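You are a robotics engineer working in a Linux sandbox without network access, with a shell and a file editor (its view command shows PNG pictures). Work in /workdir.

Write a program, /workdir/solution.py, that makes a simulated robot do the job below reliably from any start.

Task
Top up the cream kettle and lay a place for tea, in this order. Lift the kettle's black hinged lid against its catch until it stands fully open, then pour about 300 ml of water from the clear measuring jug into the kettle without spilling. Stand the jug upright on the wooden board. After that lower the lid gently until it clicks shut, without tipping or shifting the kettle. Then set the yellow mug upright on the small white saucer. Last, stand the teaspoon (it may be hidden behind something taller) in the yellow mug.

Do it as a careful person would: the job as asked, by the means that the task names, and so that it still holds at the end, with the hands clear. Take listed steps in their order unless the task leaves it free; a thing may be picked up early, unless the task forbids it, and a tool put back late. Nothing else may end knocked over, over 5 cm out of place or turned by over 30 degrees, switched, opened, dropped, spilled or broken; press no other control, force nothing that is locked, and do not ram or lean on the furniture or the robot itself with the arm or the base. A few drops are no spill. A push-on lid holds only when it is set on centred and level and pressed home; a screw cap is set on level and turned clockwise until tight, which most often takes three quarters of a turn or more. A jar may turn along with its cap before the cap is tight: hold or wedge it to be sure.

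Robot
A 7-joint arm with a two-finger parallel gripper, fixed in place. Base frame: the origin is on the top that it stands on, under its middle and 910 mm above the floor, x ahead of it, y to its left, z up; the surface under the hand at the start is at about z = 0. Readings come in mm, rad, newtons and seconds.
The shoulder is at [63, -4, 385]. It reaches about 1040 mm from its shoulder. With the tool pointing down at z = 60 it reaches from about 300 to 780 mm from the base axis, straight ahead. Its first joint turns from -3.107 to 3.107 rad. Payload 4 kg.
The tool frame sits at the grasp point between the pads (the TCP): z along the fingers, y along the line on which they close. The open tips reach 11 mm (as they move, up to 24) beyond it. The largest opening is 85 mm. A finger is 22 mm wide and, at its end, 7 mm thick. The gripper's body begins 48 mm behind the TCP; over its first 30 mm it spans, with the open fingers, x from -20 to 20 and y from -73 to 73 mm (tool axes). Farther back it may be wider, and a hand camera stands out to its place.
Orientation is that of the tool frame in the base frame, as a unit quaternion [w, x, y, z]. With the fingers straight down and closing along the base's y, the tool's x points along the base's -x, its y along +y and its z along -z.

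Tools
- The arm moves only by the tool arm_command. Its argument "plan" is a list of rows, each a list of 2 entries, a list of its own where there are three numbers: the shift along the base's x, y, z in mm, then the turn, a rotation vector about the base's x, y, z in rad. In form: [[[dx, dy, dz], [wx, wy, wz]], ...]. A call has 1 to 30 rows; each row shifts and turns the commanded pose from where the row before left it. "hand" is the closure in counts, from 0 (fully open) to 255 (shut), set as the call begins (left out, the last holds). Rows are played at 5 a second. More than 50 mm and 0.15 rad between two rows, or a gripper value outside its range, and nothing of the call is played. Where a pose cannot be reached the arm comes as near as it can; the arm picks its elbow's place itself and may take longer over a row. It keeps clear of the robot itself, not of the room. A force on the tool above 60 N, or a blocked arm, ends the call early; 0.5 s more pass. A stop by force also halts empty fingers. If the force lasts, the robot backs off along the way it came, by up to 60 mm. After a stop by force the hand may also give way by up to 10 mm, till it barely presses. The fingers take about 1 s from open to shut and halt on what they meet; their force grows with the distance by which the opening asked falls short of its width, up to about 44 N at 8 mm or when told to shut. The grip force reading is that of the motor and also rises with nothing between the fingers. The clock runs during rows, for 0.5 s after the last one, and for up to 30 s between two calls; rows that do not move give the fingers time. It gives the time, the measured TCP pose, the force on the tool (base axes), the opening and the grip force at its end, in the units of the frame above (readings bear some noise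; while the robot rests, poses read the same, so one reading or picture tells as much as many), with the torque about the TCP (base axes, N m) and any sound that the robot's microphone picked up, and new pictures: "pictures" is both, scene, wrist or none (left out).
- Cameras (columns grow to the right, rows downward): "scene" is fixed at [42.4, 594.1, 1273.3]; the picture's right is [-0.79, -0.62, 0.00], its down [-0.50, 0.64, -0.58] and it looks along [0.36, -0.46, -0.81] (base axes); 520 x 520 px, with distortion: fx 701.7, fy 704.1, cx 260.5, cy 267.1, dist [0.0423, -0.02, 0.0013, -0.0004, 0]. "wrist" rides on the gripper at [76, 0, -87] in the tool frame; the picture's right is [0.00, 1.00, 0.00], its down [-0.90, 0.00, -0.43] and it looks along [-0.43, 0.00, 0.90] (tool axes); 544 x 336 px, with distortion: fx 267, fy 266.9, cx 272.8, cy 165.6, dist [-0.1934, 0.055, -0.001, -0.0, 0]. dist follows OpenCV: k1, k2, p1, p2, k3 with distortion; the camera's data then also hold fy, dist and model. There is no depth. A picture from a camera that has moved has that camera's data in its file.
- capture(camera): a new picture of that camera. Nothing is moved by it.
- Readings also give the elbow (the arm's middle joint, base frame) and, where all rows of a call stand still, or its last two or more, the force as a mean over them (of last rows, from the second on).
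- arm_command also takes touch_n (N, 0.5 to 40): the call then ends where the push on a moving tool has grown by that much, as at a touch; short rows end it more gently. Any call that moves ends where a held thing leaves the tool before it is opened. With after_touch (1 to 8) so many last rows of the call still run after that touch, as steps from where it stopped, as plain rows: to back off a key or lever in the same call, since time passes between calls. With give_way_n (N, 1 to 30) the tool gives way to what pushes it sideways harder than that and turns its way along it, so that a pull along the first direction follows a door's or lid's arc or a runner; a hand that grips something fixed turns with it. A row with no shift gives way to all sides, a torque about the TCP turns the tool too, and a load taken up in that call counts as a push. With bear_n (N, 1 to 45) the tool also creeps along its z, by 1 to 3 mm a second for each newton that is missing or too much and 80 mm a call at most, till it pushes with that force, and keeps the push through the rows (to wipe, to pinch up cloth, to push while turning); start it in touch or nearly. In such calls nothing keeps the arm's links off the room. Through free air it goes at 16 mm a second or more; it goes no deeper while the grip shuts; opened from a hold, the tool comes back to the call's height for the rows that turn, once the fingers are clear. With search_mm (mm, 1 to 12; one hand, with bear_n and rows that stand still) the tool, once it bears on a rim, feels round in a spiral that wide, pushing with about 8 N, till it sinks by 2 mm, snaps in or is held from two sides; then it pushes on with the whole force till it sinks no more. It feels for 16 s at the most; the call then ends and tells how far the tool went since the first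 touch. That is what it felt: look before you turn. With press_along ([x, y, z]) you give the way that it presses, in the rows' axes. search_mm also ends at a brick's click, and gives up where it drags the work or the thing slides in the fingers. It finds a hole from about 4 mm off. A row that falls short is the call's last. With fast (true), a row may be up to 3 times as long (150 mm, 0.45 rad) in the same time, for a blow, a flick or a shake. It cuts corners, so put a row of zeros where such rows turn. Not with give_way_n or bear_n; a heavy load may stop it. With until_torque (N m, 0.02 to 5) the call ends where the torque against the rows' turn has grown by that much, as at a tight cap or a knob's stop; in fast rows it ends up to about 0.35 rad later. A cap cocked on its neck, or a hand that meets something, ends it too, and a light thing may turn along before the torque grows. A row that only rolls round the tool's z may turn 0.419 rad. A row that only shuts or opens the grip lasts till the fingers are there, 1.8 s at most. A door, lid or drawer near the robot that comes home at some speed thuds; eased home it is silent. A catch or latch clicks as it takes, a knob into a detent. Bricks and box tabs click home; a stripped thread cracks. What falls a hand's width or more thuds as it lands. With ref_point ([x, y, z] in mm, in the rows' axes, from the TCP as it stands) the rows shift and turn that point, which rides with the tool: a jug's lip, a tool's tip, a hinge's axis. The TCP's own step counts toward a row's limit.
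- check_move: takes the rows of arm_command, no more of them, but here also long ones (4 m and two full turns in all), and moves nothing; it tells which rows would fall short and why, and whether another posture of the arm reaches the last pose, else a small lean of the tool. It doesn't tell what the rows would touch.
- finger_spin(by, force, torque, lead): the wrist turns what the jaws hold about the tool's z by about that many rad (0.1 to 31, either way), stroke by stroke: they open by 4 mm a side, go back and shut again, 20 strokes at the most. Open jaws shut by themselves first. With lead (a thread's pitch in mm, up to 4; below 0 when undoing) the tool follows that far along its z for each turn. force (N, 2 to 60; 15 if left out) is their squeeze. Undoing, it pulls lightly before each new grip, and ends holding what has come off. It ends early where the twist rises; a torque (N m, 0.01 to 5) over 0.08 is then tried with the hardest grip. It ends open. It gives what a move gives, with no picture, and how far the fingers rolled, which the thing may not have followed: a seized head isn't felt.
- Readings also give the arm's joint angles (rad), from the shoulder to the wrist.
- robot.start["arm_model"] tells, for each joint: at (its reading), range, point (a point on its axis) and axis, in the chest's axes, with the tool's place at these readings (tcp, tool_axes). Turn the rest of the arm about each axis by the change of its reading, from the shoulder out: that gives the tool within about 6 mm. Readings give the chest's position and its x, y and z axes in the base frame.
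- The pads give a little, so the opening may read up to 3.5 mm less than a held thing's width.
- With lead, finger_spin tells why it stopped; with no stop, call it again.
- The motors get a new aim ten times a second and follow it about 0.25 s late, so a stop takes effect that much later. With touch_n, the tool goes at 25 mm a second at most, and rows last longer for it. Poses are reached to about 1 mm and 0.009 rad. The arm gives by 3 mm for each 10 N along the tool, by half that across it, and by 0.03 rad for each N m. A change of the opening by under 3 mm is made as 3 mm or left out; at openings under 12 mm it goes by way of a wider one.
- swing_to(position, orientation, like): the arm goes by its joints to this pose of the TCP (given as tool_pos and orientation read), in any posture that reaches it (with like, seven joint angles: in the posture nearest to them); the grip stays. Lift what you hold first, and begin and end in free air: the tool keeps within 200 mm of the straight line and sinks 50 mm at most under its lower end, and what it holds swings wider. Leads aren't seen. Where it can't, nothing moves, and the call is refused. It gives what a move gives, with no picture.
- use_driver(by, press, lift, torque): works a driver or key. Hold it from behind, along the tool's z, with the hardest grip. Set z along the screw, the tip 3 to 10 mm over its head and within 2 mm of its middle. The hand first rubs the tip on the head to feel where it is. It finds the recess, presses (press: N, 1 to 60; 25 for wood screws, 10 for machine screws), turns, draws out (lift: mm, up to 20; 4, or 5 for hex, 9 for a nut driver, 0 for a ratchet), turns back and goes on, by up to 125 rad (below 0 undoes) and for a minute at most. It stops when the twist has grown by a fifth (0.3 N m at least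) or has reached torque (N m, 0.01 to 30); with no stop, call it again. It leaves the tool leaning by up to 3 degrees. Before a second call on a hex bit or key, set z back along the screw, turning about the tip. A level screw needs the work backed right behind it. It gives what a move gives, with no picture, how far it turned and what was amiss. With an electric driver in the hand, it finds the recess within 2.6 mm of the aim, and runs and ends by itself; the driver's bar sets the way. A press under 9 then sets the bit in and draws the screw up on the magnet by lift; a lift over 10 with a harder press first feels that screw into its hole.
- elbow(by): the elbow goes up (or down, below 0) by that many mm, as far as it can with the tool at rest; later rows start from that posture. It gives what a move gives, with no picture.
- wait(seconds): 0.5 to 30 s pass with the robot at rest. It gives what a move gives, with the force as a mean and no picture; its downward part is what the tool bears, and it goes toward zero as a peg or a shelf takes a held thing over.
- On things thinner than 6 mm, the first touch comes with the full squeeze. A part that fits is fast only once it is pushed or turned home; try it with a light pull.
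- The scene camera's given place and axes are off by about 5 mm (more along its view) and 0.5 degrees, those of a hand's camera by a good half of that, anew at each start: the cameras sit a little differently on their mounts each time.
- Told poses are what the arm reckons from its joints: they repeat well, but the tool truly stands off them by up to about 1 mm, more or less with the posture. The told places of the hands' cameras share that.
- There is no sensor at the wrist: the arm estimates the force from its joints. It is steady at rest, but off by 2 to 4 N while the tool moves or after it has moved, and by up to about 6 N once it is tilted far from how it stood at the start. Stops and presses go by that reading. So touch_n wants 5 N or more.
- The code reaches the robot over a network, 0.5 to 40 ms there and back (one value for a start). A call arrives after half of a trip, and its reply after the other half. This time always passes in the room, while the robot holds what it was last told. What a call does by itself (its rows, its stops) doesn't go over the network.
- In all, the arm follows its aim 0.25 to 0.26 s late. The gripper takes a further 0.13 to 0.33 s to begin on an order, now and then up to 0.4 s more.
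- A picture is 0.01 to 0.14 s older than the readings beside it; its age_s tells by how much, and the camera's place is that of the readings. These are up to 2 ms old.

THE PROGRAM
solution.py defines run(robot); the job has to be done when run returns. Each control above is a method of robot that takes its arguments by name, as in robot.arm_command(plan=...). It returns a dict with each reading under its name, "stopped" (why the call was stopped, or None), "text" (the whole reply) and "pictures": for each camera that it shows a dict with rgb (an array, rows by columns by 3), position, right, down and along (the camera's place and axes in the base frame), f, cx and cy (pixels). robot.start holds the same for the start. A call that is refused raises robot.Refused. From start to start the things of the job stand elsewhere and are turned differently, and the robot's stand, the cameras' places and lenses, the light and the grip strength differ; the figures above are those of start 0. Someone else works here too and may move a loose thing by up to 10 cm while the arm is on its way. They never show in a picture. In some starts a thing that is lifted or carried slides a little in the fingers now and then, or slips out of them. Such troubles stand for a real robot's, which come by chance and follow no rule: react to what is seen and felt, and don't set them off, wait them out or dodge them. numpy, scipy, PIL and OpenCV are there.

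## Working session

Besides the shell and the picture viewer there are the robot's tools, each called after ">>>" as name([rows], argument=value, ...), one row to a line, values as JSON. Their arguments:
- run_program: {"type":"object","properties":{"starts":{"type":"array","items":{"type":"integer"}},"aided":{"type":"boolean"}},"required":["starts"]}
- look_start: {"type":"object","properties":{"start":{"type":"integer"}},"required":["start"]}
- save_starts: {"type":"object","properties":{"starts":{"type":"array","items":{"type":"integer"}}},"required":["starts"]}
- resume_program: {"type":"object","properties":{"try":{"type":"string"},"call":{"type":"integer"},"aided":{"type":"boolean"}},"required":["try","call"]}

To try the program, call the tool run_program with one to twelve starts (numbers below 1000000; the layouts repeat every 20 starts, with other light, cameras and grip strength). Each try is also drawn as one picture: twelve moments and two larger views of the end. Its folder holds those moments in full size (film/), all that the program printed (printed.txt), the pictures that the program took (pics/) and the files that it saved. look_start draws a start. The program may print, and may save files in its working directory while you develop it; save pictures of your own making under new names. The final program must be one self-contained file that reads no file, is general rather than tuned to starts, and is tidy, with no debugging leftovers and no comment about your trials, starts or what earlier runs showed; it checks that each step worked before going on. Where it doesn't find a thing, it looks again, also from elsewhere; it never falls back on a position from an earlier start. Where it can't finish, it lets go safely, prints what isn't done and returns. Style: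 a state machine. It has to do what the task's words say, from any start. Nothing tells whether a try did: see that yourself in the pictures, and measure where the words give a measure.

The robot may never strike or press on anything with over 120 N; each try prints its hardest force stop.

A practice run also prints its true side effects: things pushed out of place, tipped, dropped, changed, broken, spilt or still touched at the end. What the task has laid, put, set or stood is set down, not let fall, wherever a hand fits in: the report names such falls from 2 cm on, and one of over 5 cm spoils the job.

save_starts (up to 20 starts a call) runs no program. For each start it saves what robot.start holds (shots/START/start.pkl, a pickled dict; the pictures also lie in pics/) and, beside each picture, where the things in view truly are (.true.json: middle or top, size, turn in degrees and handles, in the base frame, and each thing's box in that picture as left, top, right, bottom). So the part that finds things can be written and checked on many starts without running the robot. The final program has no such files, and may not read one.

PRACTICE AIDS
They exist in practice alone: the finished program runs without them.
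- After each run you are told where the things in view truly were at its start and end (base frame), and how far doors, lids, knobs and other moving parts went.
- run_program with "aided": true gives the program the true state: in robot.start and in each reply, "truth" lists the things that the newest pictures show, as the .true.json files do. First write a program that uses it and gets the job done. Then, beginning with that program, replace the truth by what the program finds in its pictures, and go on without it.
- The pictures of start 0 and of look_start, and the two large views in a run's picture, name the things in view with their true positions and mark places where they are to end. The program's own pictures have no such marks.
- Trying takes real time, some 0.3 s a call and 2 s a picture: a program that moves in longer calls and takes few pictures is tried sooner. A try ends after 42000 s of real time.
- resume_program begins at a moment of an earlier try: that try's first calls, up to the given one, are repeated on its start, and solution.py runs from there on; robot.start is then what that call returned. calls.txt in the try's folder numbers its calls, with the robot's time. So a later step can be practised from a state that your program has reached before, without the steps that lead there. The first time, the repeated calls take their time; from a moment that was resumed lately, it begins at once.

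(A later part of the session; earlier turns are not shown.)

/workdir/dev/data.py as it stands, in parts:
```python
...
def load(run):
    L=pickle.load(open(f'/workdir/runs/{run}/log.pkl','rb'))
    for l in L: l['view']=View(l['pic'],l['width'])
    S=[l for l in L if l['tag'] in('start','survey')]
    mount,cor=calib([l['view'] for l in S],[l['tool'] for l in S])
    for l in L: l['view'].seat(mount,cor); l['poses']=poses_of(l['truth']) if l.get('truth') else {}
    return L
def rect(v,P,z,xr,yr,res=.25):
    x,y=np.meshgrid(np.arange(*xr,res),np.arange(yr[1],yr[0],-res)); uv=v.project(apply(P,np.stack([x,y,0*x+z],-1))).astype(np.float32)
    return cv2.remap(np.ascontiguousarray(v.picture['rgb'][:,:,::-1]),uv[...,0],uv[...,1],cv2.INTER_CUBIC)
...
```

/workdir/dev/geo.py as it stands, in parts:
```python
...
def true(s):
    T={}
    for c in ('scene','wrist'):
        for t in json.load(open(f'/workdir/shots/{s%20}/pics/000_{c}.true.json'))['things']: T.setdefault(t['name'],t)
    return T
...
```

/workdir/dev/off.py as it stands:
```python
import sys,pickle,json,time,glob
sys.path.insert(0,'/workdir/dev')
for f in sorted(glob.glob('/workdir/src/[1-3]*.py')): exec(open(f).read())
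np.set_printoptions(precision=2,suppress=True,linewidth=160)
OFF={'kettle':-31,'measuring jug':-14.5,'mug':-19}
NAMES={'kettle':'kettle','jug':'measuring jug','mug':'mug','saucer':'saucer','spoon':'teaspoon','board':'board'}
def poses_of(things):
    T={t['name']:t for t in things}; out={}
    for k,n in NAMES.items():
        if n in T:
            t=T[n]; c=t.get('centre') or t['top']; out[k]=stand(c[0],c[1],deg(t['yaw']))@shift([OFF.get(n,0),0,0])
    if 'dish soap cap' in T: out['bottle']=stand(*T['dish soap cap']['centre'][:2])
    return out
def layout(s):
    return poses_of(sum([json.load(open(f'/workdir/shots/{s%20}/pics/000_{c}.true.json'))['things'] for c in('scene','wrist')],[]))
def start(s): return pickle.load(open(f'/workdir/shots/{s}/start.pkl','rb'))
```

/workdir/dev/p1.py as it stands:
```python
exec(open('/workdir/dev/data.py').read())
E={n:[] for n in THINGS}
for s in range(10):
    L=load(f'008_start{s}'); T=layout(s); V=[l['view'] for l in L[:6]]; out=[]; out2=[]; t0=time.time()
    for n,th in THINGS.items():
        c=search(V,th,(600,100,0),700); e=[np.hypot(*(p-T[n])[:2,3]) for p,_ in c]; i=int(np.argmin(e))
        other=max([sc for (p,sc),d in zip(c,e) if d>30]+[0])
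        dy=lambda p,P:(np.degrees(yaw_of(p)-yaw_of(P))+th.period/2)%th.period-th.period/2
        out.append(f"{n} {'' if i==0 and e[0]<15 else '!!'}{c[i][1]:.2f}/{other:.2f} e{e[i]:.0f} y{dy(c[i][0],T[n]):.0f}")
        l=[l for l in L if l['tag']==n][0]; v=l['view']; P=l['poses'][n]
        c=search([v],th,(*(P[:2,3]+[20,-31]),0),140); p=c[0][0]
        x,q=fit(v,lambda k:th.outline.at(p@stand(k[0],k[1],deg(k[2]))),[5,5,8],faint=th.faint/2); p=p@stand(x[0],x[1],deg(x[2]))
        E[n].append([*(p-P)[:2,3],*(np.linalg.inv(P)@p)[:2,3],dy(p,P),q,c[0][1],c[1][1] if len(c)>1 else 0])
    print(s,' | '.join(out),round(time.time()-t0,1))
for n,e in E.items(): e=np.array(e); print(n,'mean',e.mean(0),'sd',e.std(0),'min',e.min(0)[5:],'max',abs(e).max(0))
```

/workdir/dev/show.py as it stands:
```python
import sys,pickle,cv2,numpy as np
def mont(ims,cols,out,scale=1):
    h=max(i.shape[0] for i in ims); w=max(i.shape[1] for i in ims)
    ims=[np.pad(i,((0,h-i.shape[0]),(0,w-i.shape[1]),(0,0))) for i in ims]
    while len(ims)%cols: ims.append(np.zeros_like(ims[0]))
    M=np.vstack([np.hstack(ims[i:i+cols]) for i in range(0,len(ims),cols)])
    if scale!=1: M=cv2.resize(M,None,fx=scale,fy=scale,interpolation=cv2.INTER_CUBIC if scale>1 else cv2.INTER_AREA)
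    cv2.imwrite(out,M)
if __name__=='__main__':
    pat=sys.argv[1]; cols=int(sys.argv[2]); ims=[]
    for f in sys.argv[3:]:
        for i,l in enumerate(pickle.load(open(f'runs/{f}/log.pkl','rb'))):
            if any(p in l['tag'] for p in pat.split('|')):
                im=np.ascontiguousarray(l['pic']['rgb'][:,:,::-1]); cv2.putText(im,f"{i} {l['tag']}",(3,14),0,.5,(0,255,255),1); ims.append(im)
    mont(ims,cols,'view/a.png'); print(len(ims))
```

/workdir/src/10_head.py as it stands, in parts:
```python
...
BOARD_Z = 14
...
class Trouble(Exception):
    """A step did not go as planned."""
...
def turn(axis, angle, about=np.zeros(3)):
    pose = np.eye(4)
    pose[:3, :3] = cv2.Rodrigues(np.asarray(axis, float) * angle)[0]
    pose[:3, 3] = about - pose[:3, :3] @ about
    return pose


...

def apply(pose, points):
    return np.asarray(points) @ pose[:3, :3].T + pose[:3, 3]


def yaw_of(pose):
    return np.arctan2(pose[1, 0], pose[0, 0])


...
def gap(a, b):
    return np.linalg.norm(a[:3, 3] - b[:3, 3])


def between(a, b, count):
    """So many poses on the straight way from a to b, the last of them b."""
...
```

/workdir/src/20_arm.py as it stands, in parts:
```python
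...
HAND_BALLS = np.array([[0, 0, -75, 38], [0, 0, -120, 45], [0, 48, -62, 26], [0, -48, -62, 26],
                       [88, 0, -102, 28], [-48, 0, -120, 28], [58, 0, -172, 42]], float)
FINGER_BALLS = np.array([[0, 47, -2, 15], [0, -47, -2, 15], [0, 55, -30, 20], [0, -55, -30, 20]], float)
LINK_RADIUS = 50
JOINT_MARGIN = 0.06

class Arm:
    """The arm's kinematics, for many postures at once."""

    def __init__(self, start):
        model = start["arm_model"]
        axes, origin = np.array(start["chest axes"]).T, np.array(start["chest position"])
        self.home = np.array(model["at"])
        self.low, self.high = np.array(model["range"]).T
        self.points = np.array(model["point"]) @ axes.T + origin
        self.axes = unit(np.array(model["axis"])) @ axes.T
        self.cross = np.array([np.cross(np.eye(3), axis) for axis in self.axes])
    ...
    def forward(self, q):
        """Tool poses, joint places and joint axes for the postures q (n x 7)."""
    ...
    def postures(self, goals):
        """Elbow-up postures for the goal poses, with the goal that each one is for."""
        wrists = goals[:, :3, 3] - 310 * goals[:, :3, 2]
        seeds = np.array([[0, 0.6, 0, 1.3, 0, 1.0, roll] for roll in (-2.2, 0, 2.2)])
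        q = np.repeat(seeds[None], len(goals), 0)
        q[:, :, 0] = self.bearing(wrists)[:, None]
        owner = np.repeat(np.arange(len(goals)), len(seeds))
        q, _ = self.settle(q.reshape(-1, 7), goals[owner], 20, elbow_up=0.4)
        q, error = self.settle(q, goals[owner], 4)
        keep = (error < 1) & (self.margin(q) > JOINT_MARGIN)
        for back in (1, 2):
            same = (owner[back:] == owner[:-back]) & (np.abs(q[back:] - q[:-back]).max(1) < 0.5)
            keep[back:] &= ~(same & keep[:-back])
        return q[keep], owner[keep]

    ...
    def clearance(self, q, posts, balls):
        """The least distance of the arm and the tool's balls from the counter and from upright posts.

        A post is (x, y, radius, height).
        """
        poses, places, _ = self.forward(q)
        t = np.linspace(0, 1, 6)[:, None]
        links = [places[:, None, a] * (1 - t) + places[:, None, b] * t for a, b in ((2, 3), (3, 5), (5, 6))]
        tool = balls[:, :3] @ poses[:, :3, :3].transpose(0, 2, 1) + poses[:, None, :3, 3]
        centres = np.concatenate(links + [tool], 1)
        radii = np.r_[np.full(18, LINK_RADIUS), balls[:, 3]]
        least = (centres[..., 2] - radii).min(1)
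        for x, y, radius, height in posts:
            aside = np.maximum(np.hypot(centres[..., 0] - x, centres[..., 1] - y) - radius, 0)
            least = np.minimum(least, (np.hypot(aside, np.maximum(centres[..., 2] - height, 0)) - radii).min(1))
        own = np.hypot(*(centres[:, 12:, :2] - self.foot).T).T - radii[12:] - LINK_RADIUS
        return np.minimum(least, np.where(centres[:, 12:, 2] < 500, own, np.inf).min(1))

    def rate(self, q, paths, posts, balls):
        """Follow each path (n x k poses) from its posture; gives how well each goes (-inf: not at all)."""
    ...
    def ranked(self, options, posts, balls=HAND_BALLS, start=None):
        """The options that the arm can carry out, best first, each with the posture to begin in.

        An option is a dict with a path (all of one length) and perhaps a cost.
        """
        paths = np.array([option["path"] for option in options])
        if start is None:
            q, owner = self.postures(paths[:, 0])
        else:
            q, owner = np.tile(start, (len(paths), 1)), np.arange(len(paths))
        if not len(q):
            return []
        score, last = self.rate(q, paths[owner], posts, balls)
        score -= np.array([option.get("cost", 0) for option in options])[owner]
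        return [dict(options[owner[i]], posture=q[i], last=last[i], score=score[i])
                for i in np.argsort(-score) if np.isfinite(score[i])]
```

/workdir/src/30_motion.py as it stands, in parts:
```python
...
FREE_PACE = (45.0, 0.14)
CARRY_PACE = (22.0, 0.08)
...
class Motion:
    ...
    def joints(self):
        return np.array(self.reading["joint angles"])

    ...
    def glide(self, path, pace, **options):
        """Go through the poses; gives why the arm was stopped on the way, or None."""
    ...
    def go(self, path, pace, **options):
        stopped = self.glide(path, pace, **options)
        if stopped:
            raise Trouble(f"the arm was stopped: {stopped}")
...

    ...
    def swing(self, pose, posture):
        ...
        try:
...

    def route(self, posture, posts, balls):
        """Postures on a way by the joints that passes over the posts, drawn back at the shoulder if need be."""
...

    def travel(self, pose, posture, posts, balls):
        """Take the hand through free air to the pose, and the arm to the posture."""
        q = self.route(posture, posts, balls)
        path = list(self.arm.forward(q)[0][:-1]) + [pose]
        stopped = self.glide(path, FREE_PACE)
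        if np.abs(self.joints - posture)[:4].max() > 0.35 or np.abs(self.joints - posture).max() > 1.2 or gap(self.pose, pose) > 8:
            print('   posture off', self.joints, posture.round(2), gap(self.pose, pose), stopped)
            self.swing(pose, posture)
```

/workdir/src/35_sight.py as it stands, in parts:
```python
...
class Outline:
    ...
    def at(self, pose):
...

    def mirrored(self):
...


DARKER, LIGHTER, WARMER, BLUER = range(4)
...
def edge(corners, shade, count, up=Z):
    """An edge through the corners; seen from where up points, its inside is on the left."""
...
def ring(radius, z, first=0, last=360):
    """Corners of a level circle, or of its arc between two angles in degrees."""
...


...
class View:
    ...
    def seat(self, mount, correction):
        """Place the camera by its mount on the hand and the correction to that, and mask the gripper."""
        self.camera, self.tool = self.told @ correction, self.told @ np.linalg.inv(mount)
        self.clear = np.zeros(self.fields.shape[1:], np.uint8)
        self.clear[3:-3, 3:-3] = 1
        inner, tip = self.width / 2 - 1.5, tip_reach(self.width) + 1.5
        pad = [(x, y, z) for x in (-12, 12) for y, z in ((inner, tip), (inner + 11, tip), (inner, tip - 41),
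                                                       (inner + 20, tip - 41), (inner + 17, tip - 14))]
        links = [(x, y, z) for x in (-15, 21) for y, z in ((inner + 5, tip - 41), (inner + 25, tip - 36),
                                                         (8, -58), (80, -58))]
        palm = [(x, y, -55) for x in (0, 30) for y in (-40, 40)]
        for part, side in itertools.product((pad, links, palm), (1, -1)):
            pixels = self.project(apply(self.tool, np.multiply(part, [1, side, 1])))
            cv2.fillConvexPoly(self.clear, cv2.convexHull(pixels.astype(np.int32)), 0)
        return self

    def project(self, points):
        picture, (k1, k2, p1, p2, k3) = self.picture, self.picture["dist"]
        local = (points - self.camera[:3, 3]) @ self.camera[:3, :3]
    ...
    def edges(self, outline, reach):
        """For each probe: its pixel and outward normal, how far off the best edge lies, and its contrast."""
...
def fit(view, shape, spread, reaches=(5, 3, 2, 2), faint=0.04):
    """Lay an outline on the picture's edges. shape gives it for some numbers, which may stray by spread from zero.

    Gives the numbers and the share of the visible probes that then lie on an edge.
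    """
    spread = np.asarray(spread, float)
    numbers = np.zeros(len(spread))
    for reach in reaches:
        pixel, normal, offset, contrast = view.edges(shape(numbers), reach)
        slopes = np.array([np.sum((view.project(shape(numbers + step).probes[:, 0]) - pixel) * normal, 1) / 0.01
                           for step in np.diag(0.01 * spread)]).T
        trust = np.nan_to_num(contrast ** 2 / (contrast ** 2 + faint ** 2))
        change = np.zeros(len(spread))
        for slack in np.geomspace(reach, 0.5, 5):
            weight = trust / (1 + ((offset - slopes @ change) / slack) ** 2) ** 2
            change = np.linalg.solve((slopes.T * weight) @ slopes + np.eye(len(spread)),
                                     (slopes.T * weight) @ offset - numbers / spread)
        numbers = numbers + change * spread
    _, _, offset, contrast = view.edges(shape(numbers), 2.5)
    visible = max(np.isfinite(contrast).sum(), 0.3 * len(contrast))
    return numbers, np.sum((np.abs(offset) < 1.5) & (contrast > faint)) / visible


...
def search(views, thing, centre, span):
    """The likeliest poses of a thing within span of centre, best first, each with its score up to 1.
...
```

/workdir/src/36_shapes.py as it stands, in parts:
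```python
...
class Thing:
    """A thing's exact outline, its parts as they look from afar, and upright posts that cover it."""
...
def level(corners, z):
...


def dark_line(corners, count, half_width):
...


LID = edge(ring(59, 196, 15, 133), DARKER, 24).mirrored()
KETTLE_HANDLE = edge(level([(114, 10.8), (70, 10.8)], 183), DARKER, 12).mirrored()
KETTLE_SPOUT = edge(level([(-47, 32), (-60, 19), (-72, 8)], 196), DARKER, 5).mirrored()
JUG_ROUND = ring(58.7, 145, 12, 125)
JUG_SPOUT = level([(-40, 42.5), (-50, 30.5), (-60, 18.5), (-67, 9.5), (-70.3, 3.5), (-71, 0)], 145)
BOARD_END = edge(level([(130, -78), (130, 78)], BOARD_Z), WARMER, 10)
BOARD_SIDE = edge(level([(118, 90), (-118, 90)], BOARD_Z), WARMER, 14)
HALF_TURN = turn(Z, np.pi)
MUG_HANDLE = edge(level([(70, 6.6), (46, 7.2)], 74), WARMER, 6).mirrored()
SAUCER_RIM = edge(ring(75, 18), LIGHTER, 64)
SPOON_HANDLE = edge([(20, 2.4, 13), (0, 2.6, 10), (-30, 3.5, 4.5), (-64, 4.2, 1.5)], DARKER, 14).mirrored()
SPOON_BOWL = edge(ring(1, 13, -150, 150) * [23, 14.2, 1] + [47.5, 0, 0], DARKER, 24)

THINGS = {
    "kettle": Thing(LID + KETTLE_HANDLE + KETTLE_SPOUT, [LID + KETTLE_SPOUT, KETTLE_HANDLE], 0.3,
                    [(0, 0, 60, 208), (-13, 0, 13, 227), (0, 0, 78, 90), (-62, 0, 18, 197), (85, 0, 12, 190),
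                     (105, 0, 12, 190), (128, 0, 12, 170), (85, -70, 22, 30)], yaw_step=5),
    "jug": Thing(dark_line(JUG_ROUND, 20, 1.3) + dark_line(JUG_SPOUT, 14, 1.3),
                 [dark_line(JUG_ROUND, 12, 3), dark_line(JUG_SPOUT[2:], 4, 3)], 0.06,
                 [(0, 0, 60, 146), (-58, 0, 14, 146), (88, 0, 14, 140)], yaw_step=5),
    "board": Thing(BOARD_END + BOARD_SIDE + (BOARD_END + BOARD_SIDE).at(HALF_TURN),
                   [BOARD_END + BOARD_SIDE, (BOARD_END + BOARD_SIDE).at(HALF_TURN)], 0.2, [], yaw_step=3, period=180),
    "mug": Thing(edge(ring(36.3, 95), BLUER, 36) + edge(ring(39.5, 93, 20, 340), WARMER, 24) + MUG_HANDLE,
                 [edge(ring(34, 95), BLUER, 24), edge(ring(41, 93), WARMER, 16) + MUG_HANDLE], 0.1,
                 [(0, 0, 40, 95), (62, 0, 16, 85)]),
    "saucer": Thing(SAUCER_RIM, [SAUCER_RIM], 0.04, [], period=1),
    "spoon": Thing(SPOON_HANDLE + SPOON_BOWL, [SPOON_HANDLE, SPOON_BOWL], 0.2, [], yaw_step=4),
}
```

```bash
cd /workdir && python3 - <<'E'
p='src/35_sight.py'; s=open(p).read()
s=s.replace('''    _, _, offset, contrast = view.edges(shape(numbers), 2.5)
    visible = max(np.isfinite(contrast).sum(), 0.3 * len(contrast))
    return numbers, np.sum((np.abs(offset) < 1.5) & (contrast > faint)) / visible
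''','''    return numbers, agreement(view, shape(numbers), faint)


def agreement(view, outline, faint):
    """The share of the outline's visible probes that lie on an edge of the picture."""
    pixel, _, offset, contrast = view.edges(outline, 3)
    slack = 1 + 0.7 * np.linalg.norm(view.project(outline.probes[:, 2]) - pixel, axis=1)
    return np.sum((np.abs(offset) < slack) & (contrast > faint)) / max(np.isfinite(contrast).sum(), 0.25 * len(pixel))
''')
s=s.replace('''        for part, side in itertools.product((pad, links, palm), (1, -1)):
            pixels = self.project(apply(self.tool, np.multiply(part, [1, side, 1])))
            cv2.fillConvexPoly(self.clear, cv2.convexHull(pixels.astype(np.int32)), 0)
        return self
''','''        for part, side in itertools.product((pad, links, palm), (1, -1)):
            self.hide(apply(self.tool, np.multiply(part, [1, side, 1])))
        return self

    def hide(self, points):
        cv2.fillConvexPoly(self.clear, cv2.convexHull(self.project(points).astype(np.int32)), 0)
''')
open(p,'w').write(s)

p='src/20_arm.py'; s=open(p).read()
s=s.replace('''        least = (centres[..., 2] - radii).min(1)
        for x, y, radius, height in posts:
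            aside = np.maximum(np.hypot(centres[..., 0] - x, centres[..., 1] - y) - radius, 0)
            least = np.minimum(least, (np.hypot(aside, np.maximum(centres[..., 2] - height, 0)) - radii).min(1))
''','''        least = room(centres, radii, posts)
''').replace('''        """The least distance of the arm and the tool's balls from the counter and from upright posts.

        A post is (x, y, radius, height).
        """
''','''        """The least distance of the arm and the tool's balls from the posts and from the arm's foot."""
''').replace('''

class Arm:''','''COUNTER = (0, 0, 5000, 0)
CLUTTER = (0, 0, 5000, 130)


def room(centres, radii, posts):
    """The least distance of each set of balls from upright posts. A post is (x, y, radius, height)."""
    least = np.full(centres.shape[:-2], np.inf)
    for x, y, radius, height in posts:
        aside = np.maximum(np.hypot(centres[..., 0] - x, centres[..., 1] - y) - radius, 0)
        least = np.minimum(least, (np.hypot(aside, np.maximum(centres[..., 2] - height, 0)) - radii).min(-1))
    return least


class Arm:''').replace("LINK_RADIUS = 50","ALL_BALLS = np.r_[HAND_BALLS, FINGER_BALLS]\nWRIST_LENGTH = 310\nLINK_RADIUS = 50").replace("- 310 * goals","- WRIST_LENGTH * goals")
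s=s.replace('''        paths = np.array([option["path"] for option in options])
''','''        if not options:
            return []
        paths = np.array([option["path"] for option in options])
''')
open(p,'w').write(s)

p='src/30_motion.py'; s=open(p).read()
a=s.index('    def travel(')
s=s[:a]+'''    def travel(self, option, posts, balls=ALL_BALLS):
        """Take the hand through free air to where an option's path begins, in a posture from which it goes well."""
        pose, posture = option["path"][0], option["posture"]
        q = self.route(posture, posts + [CLUTTER], balls)
        stopped = self.glide(list(self.arm.forward(q)[0][:-1]) + [pose], FREE_PACE)
        if stopped:
            raise Trouble(f"the arm was stopped on its way: {stopped}")
        self.straighten(option)

    def straighten(self, option):
        """Swing the arm to the option's own posture if the path would go badly from the present one."""
        scores, _ = self.arm.rate(np.array([self.joints, option["posture"]]), np.array([option["path"]] * 2),
                                  option["posts"], option["balls"])
        if gap(self.pose, option["path"][0]) > 8 or scores[0] < scores[1] - 0.6 or abs(self.joints[2]) > 1:
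            self.swing(option["path"][0], option["posture"])

    def sweep(self, goal, more_turn, lift, spread):
        """Poses on a way round the arm's foot to the goal, which turns the tool about the vertical first of all."""
        start, t = self.pose, np.linspace(0, 1, 17)[1:]
        wrists = np.array([pose[:3, 3] - WRIST_LENGTH * pose[:3, 2] for pose in (start, goal)])
        radii, bearings = np.hypot(*(wrists[:, :2] - self.arm.foot).T), self.arm.bearing(wrists)
        radius, bearing, height = (np.interp(t, [0, 1], ends) for ends in (radii, bearings, wrists[:, 2]))
        radius, height = radius + spread * np.sin(np.pi * t), height + lift * np.sin(np.pi * t)
        yaw = yaw_of(goal @ np.linalg.inv(start)) + more_turn
        poses = np.array([turn(Z, share * yaw) @ pose
                          for share, pose in zip(t, between(start, turn(Z, -yaw) @ goal, len(t)))])
        poses[:, :3, 3] = WRIST_LENGTH * poses[:, :3, 2] + np.c_[
            self.arm.foot + radius[:, None] * np.c_[np.cos(bearing), np.sin(bearing)], height]
        return list(poses)

    def carry(self, options, posts, balls):
        """Carry what is held, without tilting it on the way, to the start of the best option; gives that option."""
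        for option in options[:8]:
            sweeps = [dict(path=self.sweep(option["path"][0], more_turn, lift, spread), cost=(lift + abs(spread)) / 80)
                      for more_turn, lift, spread in itertools.product((0, 2 * np.pi, -2 * np.pi), (0, 60, 130), (0, -70, 70))]
            for sweep in self.arm.ranked(sweeps, posts, balls, self.joints)[:1]:
                if self.arm.ranked([option], option["posts"], option["balls"], sweep["last"]):
                    self.go(sweep["path"], CARRY_PACE)
                    return option
        raise Trouble("no way to carry it was found")
'''
open(p,'w').write(s)
s=open('src/20_arm.py').read()
s=s.replace("dict(options[owner[i]], posture=q[i], last=last[i], score=score[i])","dict(options[owner[i]], posture=q[i], last=last[i], score=score[i], posts=posts, balls=balls)")
open('src/20_arm.py','w').write(s)

p='src/36_shapes.py'; s=open(p).read()
a=s.index('LID = edge')
s=s[:a]+'''LID = edge(ring(59, 196, 15, 133), DARKER, 24).mirrored()
KETTLE_HANDLE = edge(level([(114, 10.8), (70, 10.8)], 183), DARKER, 12).mirrored()
KETTLE_SPOUT = edge(level([(-47, 32), (-60, 19), (-72, 8)], 196), DARKER, 5).mirrored()
JUG_ROUND = ring(58.7, 145, 12, 125)
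JUG_SPOUT = level([(-40, 42.5), (-50, 30.5), (-60, 18.5), (-67, 9.5), (-70.3, 3.5), (-71, 0)], 145)
BOARD_HALF = (edge(level([(129, -78), (129, 78)], BOARD_Z), WARMER, 10)
              + edge(level([(118, 89), (-118, 89)], BOARD_Z), WARMER, 14))
MUG_RIM = edge(ring(37.5, 95), BLUER, 32) + edge(ring(40, 93.5, 20, 340), WARMER, 24) + edge(ring(35.7, 95), DARKER, 16)
MUG_HANDLE = edge(level([(70, 6.6), (46, 7.2)], 74), WARMER, 6).mirrored()
SAUCER_RIM = edge(ring(75, 18), LIGHTER, 64)
SPOON_HANDLE = edge([(20, 2.2, 13), (0, 2.5, 10), (-30, 3.3, 4.5), (-64, 4, 1.5)], DARKER, 14).mirrored()
SPOON_BOWL = [edge(ring(1, 13, first, last) * [22.5, 13.8, 1] + [46.5, 0, 0], DARKER, 4).mirrored()
              for first, last in ((0, 50), (50, 120), (120, 160))]

THINGS = {
    "kettle": Thing(LID + KETTLE_HANDLE + KETTLE_SPOUT, [LID + KETTLE_SPOUT, KETTLE_HANDLE], 0.3,
                    [(0, 0, 60, 208), (-13, 0, 13, 227), (0, 0, 78, 90), (-62, 0, 18, 197), (85, 0, 12, 190),
                     (105, 0, 12, 190), (128, 0, 12, 170), (55, -97, 22, 30)], yaw_step=5),
    "jug": Thing(dark_line(JUG_ROUND, 20, 1.3) + dark_line(JUG_SPOUT, 14, 1.3),
                 [dark_line(JUG_ROUND, 12, 3), dark_line(JUG_SPOUT[2:], 4, 3)], 0.06,
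                 [(0, 0, 60, 146), (-58, 0, 14, 146), (88, 0, 14, 140)], yaw_step=5),
    "board": Thing(BOARD_HALF + BOARD_HALF.at(HALF_TURN), [BOARD_HALF, BOARD_HALF.at(HALF_TURN)], 0.2,
                   [(x, y, 36, BOARD_Z) for x in (-100, -50, 0, 50, 100) for y in (-60, 0, 60)], yaw_step=3, period=180),
    "mug": Thing(MUG_RIM + MUG_HANDLE, [edge(ring(34.5, 95), BLUER, 24), edge(ring(41.5, 93), WARMER, 16) + MUG_HANDLE],
                 0.1, [(0, 0, 40, 95), (62, 0, 16, 85)]),
    "saucer": Thing(SAUCER_RIM, [SAUCER_RIM], 0.04, [(0, 0, 75, 19)], period=1),
    "spoon": Thing(sum(SPOON_BOWL, SPOON_HANDLE), [SPOON_HANDLE] + SPOON_BOWL, 0.2,
                   [(x, 0, 22, 14) for x in (-50, -15, 20, 50)], yaw_step=4),
}
'''
open(p,'w').write(s)
s=open('src/10_head.py').read()
s=s.replace('''def apply(pose''','''HALF_TURN = turn(Z, np.pi)


def apply(pose''')
open('src/10_head.py','w').write(s)
E
python3 dev/p1.py; python3 -c "
import json
d=json.load(open('shots/0/pics/000_scene.true.json'))
print('switch in kettle frame: start0 (707,25) ->', (25+30, -(707-610)))"
```

```text
0 kettle 0.50/0.19 e1 y0 | jug 0.48/0.19 e2 y-1 | board 0.62/0.19 e1 y0 | mug 0.25/0.13 e3 y-5 | saucer 0.59/0.29 e2 y0 | spoon 0.54/0.38 e2 y-1 4.0
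1 kettle 0.38/0.18 e4 y-0 | jug 0.46/0.20 e2 y-1 | board 0.60/0.12 e3 y0 | mug 0.26/0.14 e4 y7 | saucer 0.59/0.26 e2 y0 | spoon 0.53/0.38 e3 y-2 3.8
2 kettle 0.37/0.21 e0 y-3 | jug 0.46/0.20 e2 y1 | board 0.54/0.11 e2 y2 | mug 0.25/0.13 e7 y0 | saucer 0.54/0.26 e1 y0 | spoon 0.43/0.35 e4 y1 3.6
3 kettle 0.47/0.20 e3 y-1 | jug 0.47/0.20 e2 y2 | board 0.59/0.18 e2 y0 | mug 0.32/0.17 e4 y-1 | saucer 0.57/0.27 e1 y0 | spoon 0.54/0.39 e1 y0 3.5
4 kettle 0.41/0.20 e4 y0 | jug 0.50/0.20 e3 y-2 | board 0.53/0.17 e0 y-1 | mug 0.32/0.13 e3 y3 | saucer 0.39/0.29 e1 y0 | spoon 0.50/0.37 e4 y0 3.3
5 kettle 0.38/0.24 e2 y0 | jug 0.46/0.20 e2 y-2 | board 0.58/0.11 e3 y0 | mug 0.26/0.14 e2 y-1 | saucer 0.49/0.26 e4 y0 | spoon 0.50/0.35 e1 y1 3.4
6 kettle 0.40/0.18 e4 y3 | jug 0.40/0.19 e1 y0 | board 0.52/0.11 e3 y-1 | mug 0.27/0.14 e3 y4 | saucer 0.61/0.29 e3 y0 | spoon !!0.35/0.36 e4 y1 3.4
7 kettle 0.47/0.20 e2 y0 | jug 0.43/0.20 e1 y-3 | board 0.62/0.13 e1 y0 | mug 0.27/0.14 e4 y4 | saucer 0.62/0.35 e1 y0 | spoon 0.53/0.40 e0 y0 3.7
8 kettle 0.42/0.20 e2 y-1 | jug 0.41/0.21 e1 y-1 | board 0.54/0.11 e2 y-1 | mug 0.20/0.14 e8 y4 | saucer 0.51/0.29 e1 y0 | spoon 0.54/0.36 e3 y-2 3.4
9 kettle 0.46/0.20 e2 y0 | jug 0.42/0.20 e1 y1 | board 0.52/0.11 e3 y1 | mug 0.19/0.13 e3 y7 | saucer 0.53/0.28 e4 y0 | spoon 0.44/0.38 e2 y-1 3.4
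kettle mean [-0.    0.19 -0.29 -0.12  0.02  0.94  0.67  0.28] sd [0.61 0.61 0.57 0.59 0.31 0.02 0.06 0.02] min [0.91 0.55 0.26] max [1.42 1.28 1.3  1.42 0.57 0.99 0.75 0.31]
jug mean [-0.1   0.33 -0.14 -0.05  0.05  1.    0.56  0.26] sd [0.59 0.96 0.86 0.8  0.44 0.01 0.05 0.03] min [0.98 0.47 0.21] max [1.14 1.7  1.46 1.71 0.75 1.   0.65 0.29]
board mean [ 0.09  0.54  0.3  -0.07  0.11  1.    0.67  0.07] sd [0.75 0.95 1.21 0.47 0.12 0.   0.04 0.05] min [1.   0.62 0.  ] max [1.4  2.63 2.68 0.93 0.29 1.   0.73 0.12]
mug mean [-0.47  0.76  1.17 -0.08 14.45  0.96  0.39  0.17] sd [ 0.6   1.06  0.55  0.77 43.15  0.05  0.04  0.01] min [0.81 0.33 0.15] max [  1.61   2.78   2.56   1.53 143.89   1.     0.44   0.19]
saucer mean [ 0.06  0.3  -0.32 -0.06 -0.09  1.    0.7   0.22] sd [1.12 0.48 0.58 1.06 0.13 0.   0.03 0.01] min [1.   0.65 0.2 ] max [2.95 0.95 1.69 2.86 0.4  1.   0.77 0.25]
spoon mean [-0.29  0.16 -0.39 -0.1  -0.17  0.87  0.55  0.34] sd [1.   0.71 0.86 0.84 0.37 0.08 0.07 0.03] min [0.75 0.44 0.29] max [1.94 1.06 2.17 1.46 0.64 0.98 0.66 0.4 ]
switch in kettle frame: start0 (707,25) -> (55, -97)
```

```bash
cd /workdir && sed -i 's/edge(ring(41.5, 93), WARMER, 16) + MUG_HANDLE\],/edge(ring(41.5, 93), WARMER, 16), MUG_HANDLE],/' src/36_shapes.py && python3 dev/p1.py | grep -o -E "mug [^|]*" ; cat > dev/t.py <<'E'
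exec(open('/workdir/dev/data.py').read())
ims=[]
for s in(0,6,9):
    L=load(f'008_start{s}'); V=[l['view'] for l in L[:6]]
    for p,sc in search(V,THINGS['spoon'],(600,100,0),700):
        im=np.hstack([rect(v,p,8,(-90,90),(-40,40),1) for v in V]); cv2.putText(im,f'{s} {sc:.2f} {p[:2,3]}',(3,14),0,.5,(0,255,255),1); ims.append(im)
mont(ims,1,'view/a.png')
E
python3 dev/t.py
```

```text
mug 0.28/0.16 e3 y-5 
mug 0.27/0.12 e5 y-3 
mug 0.24/0.13 e7 y0 
mug 0.29/0.14 e1 y-1 
mug 0.25/0.13 e2 y3 
mug 0.20/0.15 e1 y9 
mug 0.22/0.13 e3 y-6 
mug 0.31/0.15 e6 y-6 
mug 0.21/0.13 e7 y4 
mug 0.14/0.12 e6 y7 
mug mean [-0.47  0.76  1.17 -0.08  0.04  0.98  0.47  0.17] sd [0.59 1.06 0.55 0.77 0.29 0.01 0.03 0.01] min [0.95 0.4  0.15] max [1.61 2.78 2.56 1.53 0.52 1.   0.52 0.19]
```

View /workdir/view/a.png

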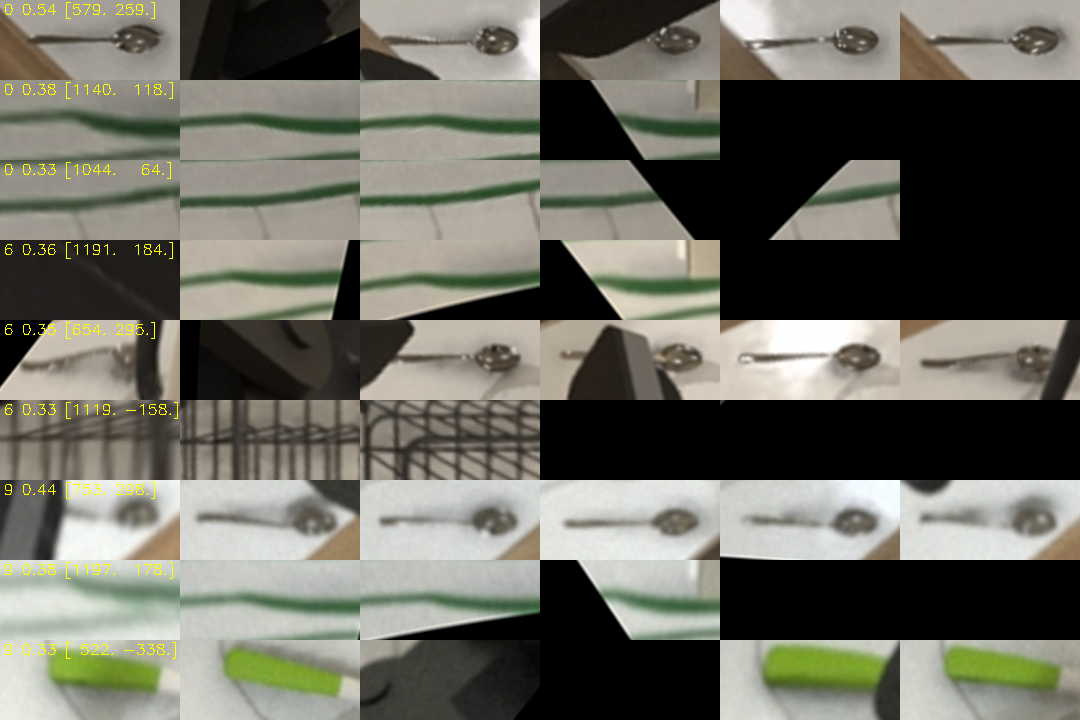

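```bash
cd /workdir && cat > dev/t.py <<'E'
exec(open('/workdir/dev/data.py').read())
D=[load(f'008_start{s}') for s in range(10)]
R=edge(ring(34.5, 95), BLUER, 24); O=edge(ring(41.5, 93), WARMER, 16); 
body=edge(ring(41,55),WARMER,24); foot=edge(ring(40,15),WARMER,24)
for name,parts,faint in(('now',[R,O,MUG_HANDLE],.1),('f.3',[R,O,MUG_HANDLE],.3),('body',[R,body,MUG_HANDLE],.3),('body2',[R,O,body,MUG_HANDLE],.3),('R body',[R,body],.3)):
    th=Thing(None,parts,faint,[]); out=[]
    for s,L in enumerate(D):
        T=layout(s)['mug']; c=search([l['view'] for l in L[:6]],th,(600,0,0),600); e=[np.hypot(*(p-T)[:2,3]) for p,_ in c]
        o=[(sc,d) for (p,sc),d in zip(c,e) if d>30]+[(0,0)]; t=[sc for (p,sc),d in zip(c,e) if d<=30]+[0]
        out.append(f'{t[0]:.2f}/{o[0][0]:.2f}@{o[0][1]:.0f}')
    print(name,*out)
E
python3 dev/t.py
```

```text
now 0.27/0.16@404 0.27/0.11@72 0.24/0.13@416 0.28/0.14@76 0.25/0.13@355 0.20/0.15@416 0.22/0.13@76 0.31/0.15@386 0.22/0.13@537 0.14/0.12@69
f.3 0.21/0.12@404 0.20/0.10@72 0.18/0.10@68 0.20/0.12@60 0.19/0.09@66 0.15/0.12@426 0.16/0.10@66 0.24/0.12@390 0.17/0.11@74 0.10/0.11@69
body 0.20/0.12@203 0.23/0.08@401 0.21/0.09@395 0.23/0.12@169 0.22/0.09@468 0.21/0.09@440 0.23/0.00@0 0.23/0.11@198 0.22/0.10@426 0.17/0.09@257
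body2 0.20/0.09@218 0.20/0.09@377 0.17/0.09@405 0.19/0.09@348 0.19/0.00@0 0.16/0.08@373 0.16/0.00@0 0.22/0.10@223 0.18/0.08@438 0.11/0.09@359
R body 0.18/0.09@236 0.19/0.00@0 0.18/0.00@0 0.19/0.10@203 0.20/0.00@0 0.20/0.00@0 0.18/0.00@0 0.18/0.10@202 0.17/0.08@430 0.17/0.00@0
```

```bash
cd /workdir && cat > dev/t.py <<'E'
exec(open('/workdir/dev/data.py').read())
D=[load(f'008_start{s}') for s in range(10)]
R=edge(ring(34.5, 95), BLUER, 24)
for r,z in((42,75),(42.5,68),(43,60)):
    th=Thing(None,[R,edge(ring(r,z),WARMER,24),MUG_HANDLE],.25,[]); out=[]; out2=[]
    for s,L in enumerate(D):
        T=layout(s)['mug']
        for V,O in(([l['view'] for l in L[:6]],out),([l['view'] for l in L if l['tag']=='mug'],out2)):
            c=search(V,th,(600,-100,0),450); e=[np.hypot(*(p-T)[:2,3]) for p,_ in c]
            o=[(sc,d) for (p,sc),d in zip(c,e) if d>30]+[(0,0)]; t=[(sc,d) for (p,sc),d in zip(c,e) if d<=30]+[(0,0)]
            O.append(f'{t[0][0]:.2f}e{t[0][1]:.0f}/{o[0][0]:.2f}')
    print(r,z,*out); print('    ',*out2)
E
python3 dev/t.py
```

```text
42 75 0.21e3/0.12 0.23e2/0.11 0.22e4/0.10 0.25e4/0.13 0.22e6/0.10 0.21e3/0.11 0.23e1/0.11 0.24e3/0.11 0.21e7/0.11 0.17e2/0.11
     0.23e2/0.15 0.22e3/0.14 0.26e6/0.13 0.25e7/0.14 0.23e1/0.14 0.29e3/0.15 0.23e3/0.15 0.22e2/0.13 0.24e4/0.11 0.26e3/0.12
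42.5 68 0.21e3/0.11 0.24e5/0.10 0.22e4/0.09 0.26e3/0.13 0.24e3/0.11 0.21e2/0.12 0.24e4/0.09 0.23e3/0.11 0.21e7/0.10 0.17e2/0.11
     0.27e2/0.14 0.25e3/0.14 0.27e3/0.14 0.28e4/0.14 0.26e1/0.14 0.22e5/0.15 0.26e3/0.14 0.24e1/0.14 0.21e5/0.13 0.17e5/0.15
43 60 0.20e6/0.11 0.24e6/0.09 0.22e4/0.09 0.25e3/0.12 0.23e3/0.10 0.21e2/0.13 0.24e4/0.08 0.23e3/0.11 0.21e7/0.10 0.17e2/0.09
     0.16e5/0.15 0.18e5/0.13 0.26e6/0.14 0.17e6/0.14 0.22e6/0.13 0.17e7/0.15 0.19e6/0.13 0.18e4/0.14 0.20e5/0.14 0.13e6/0.16
```

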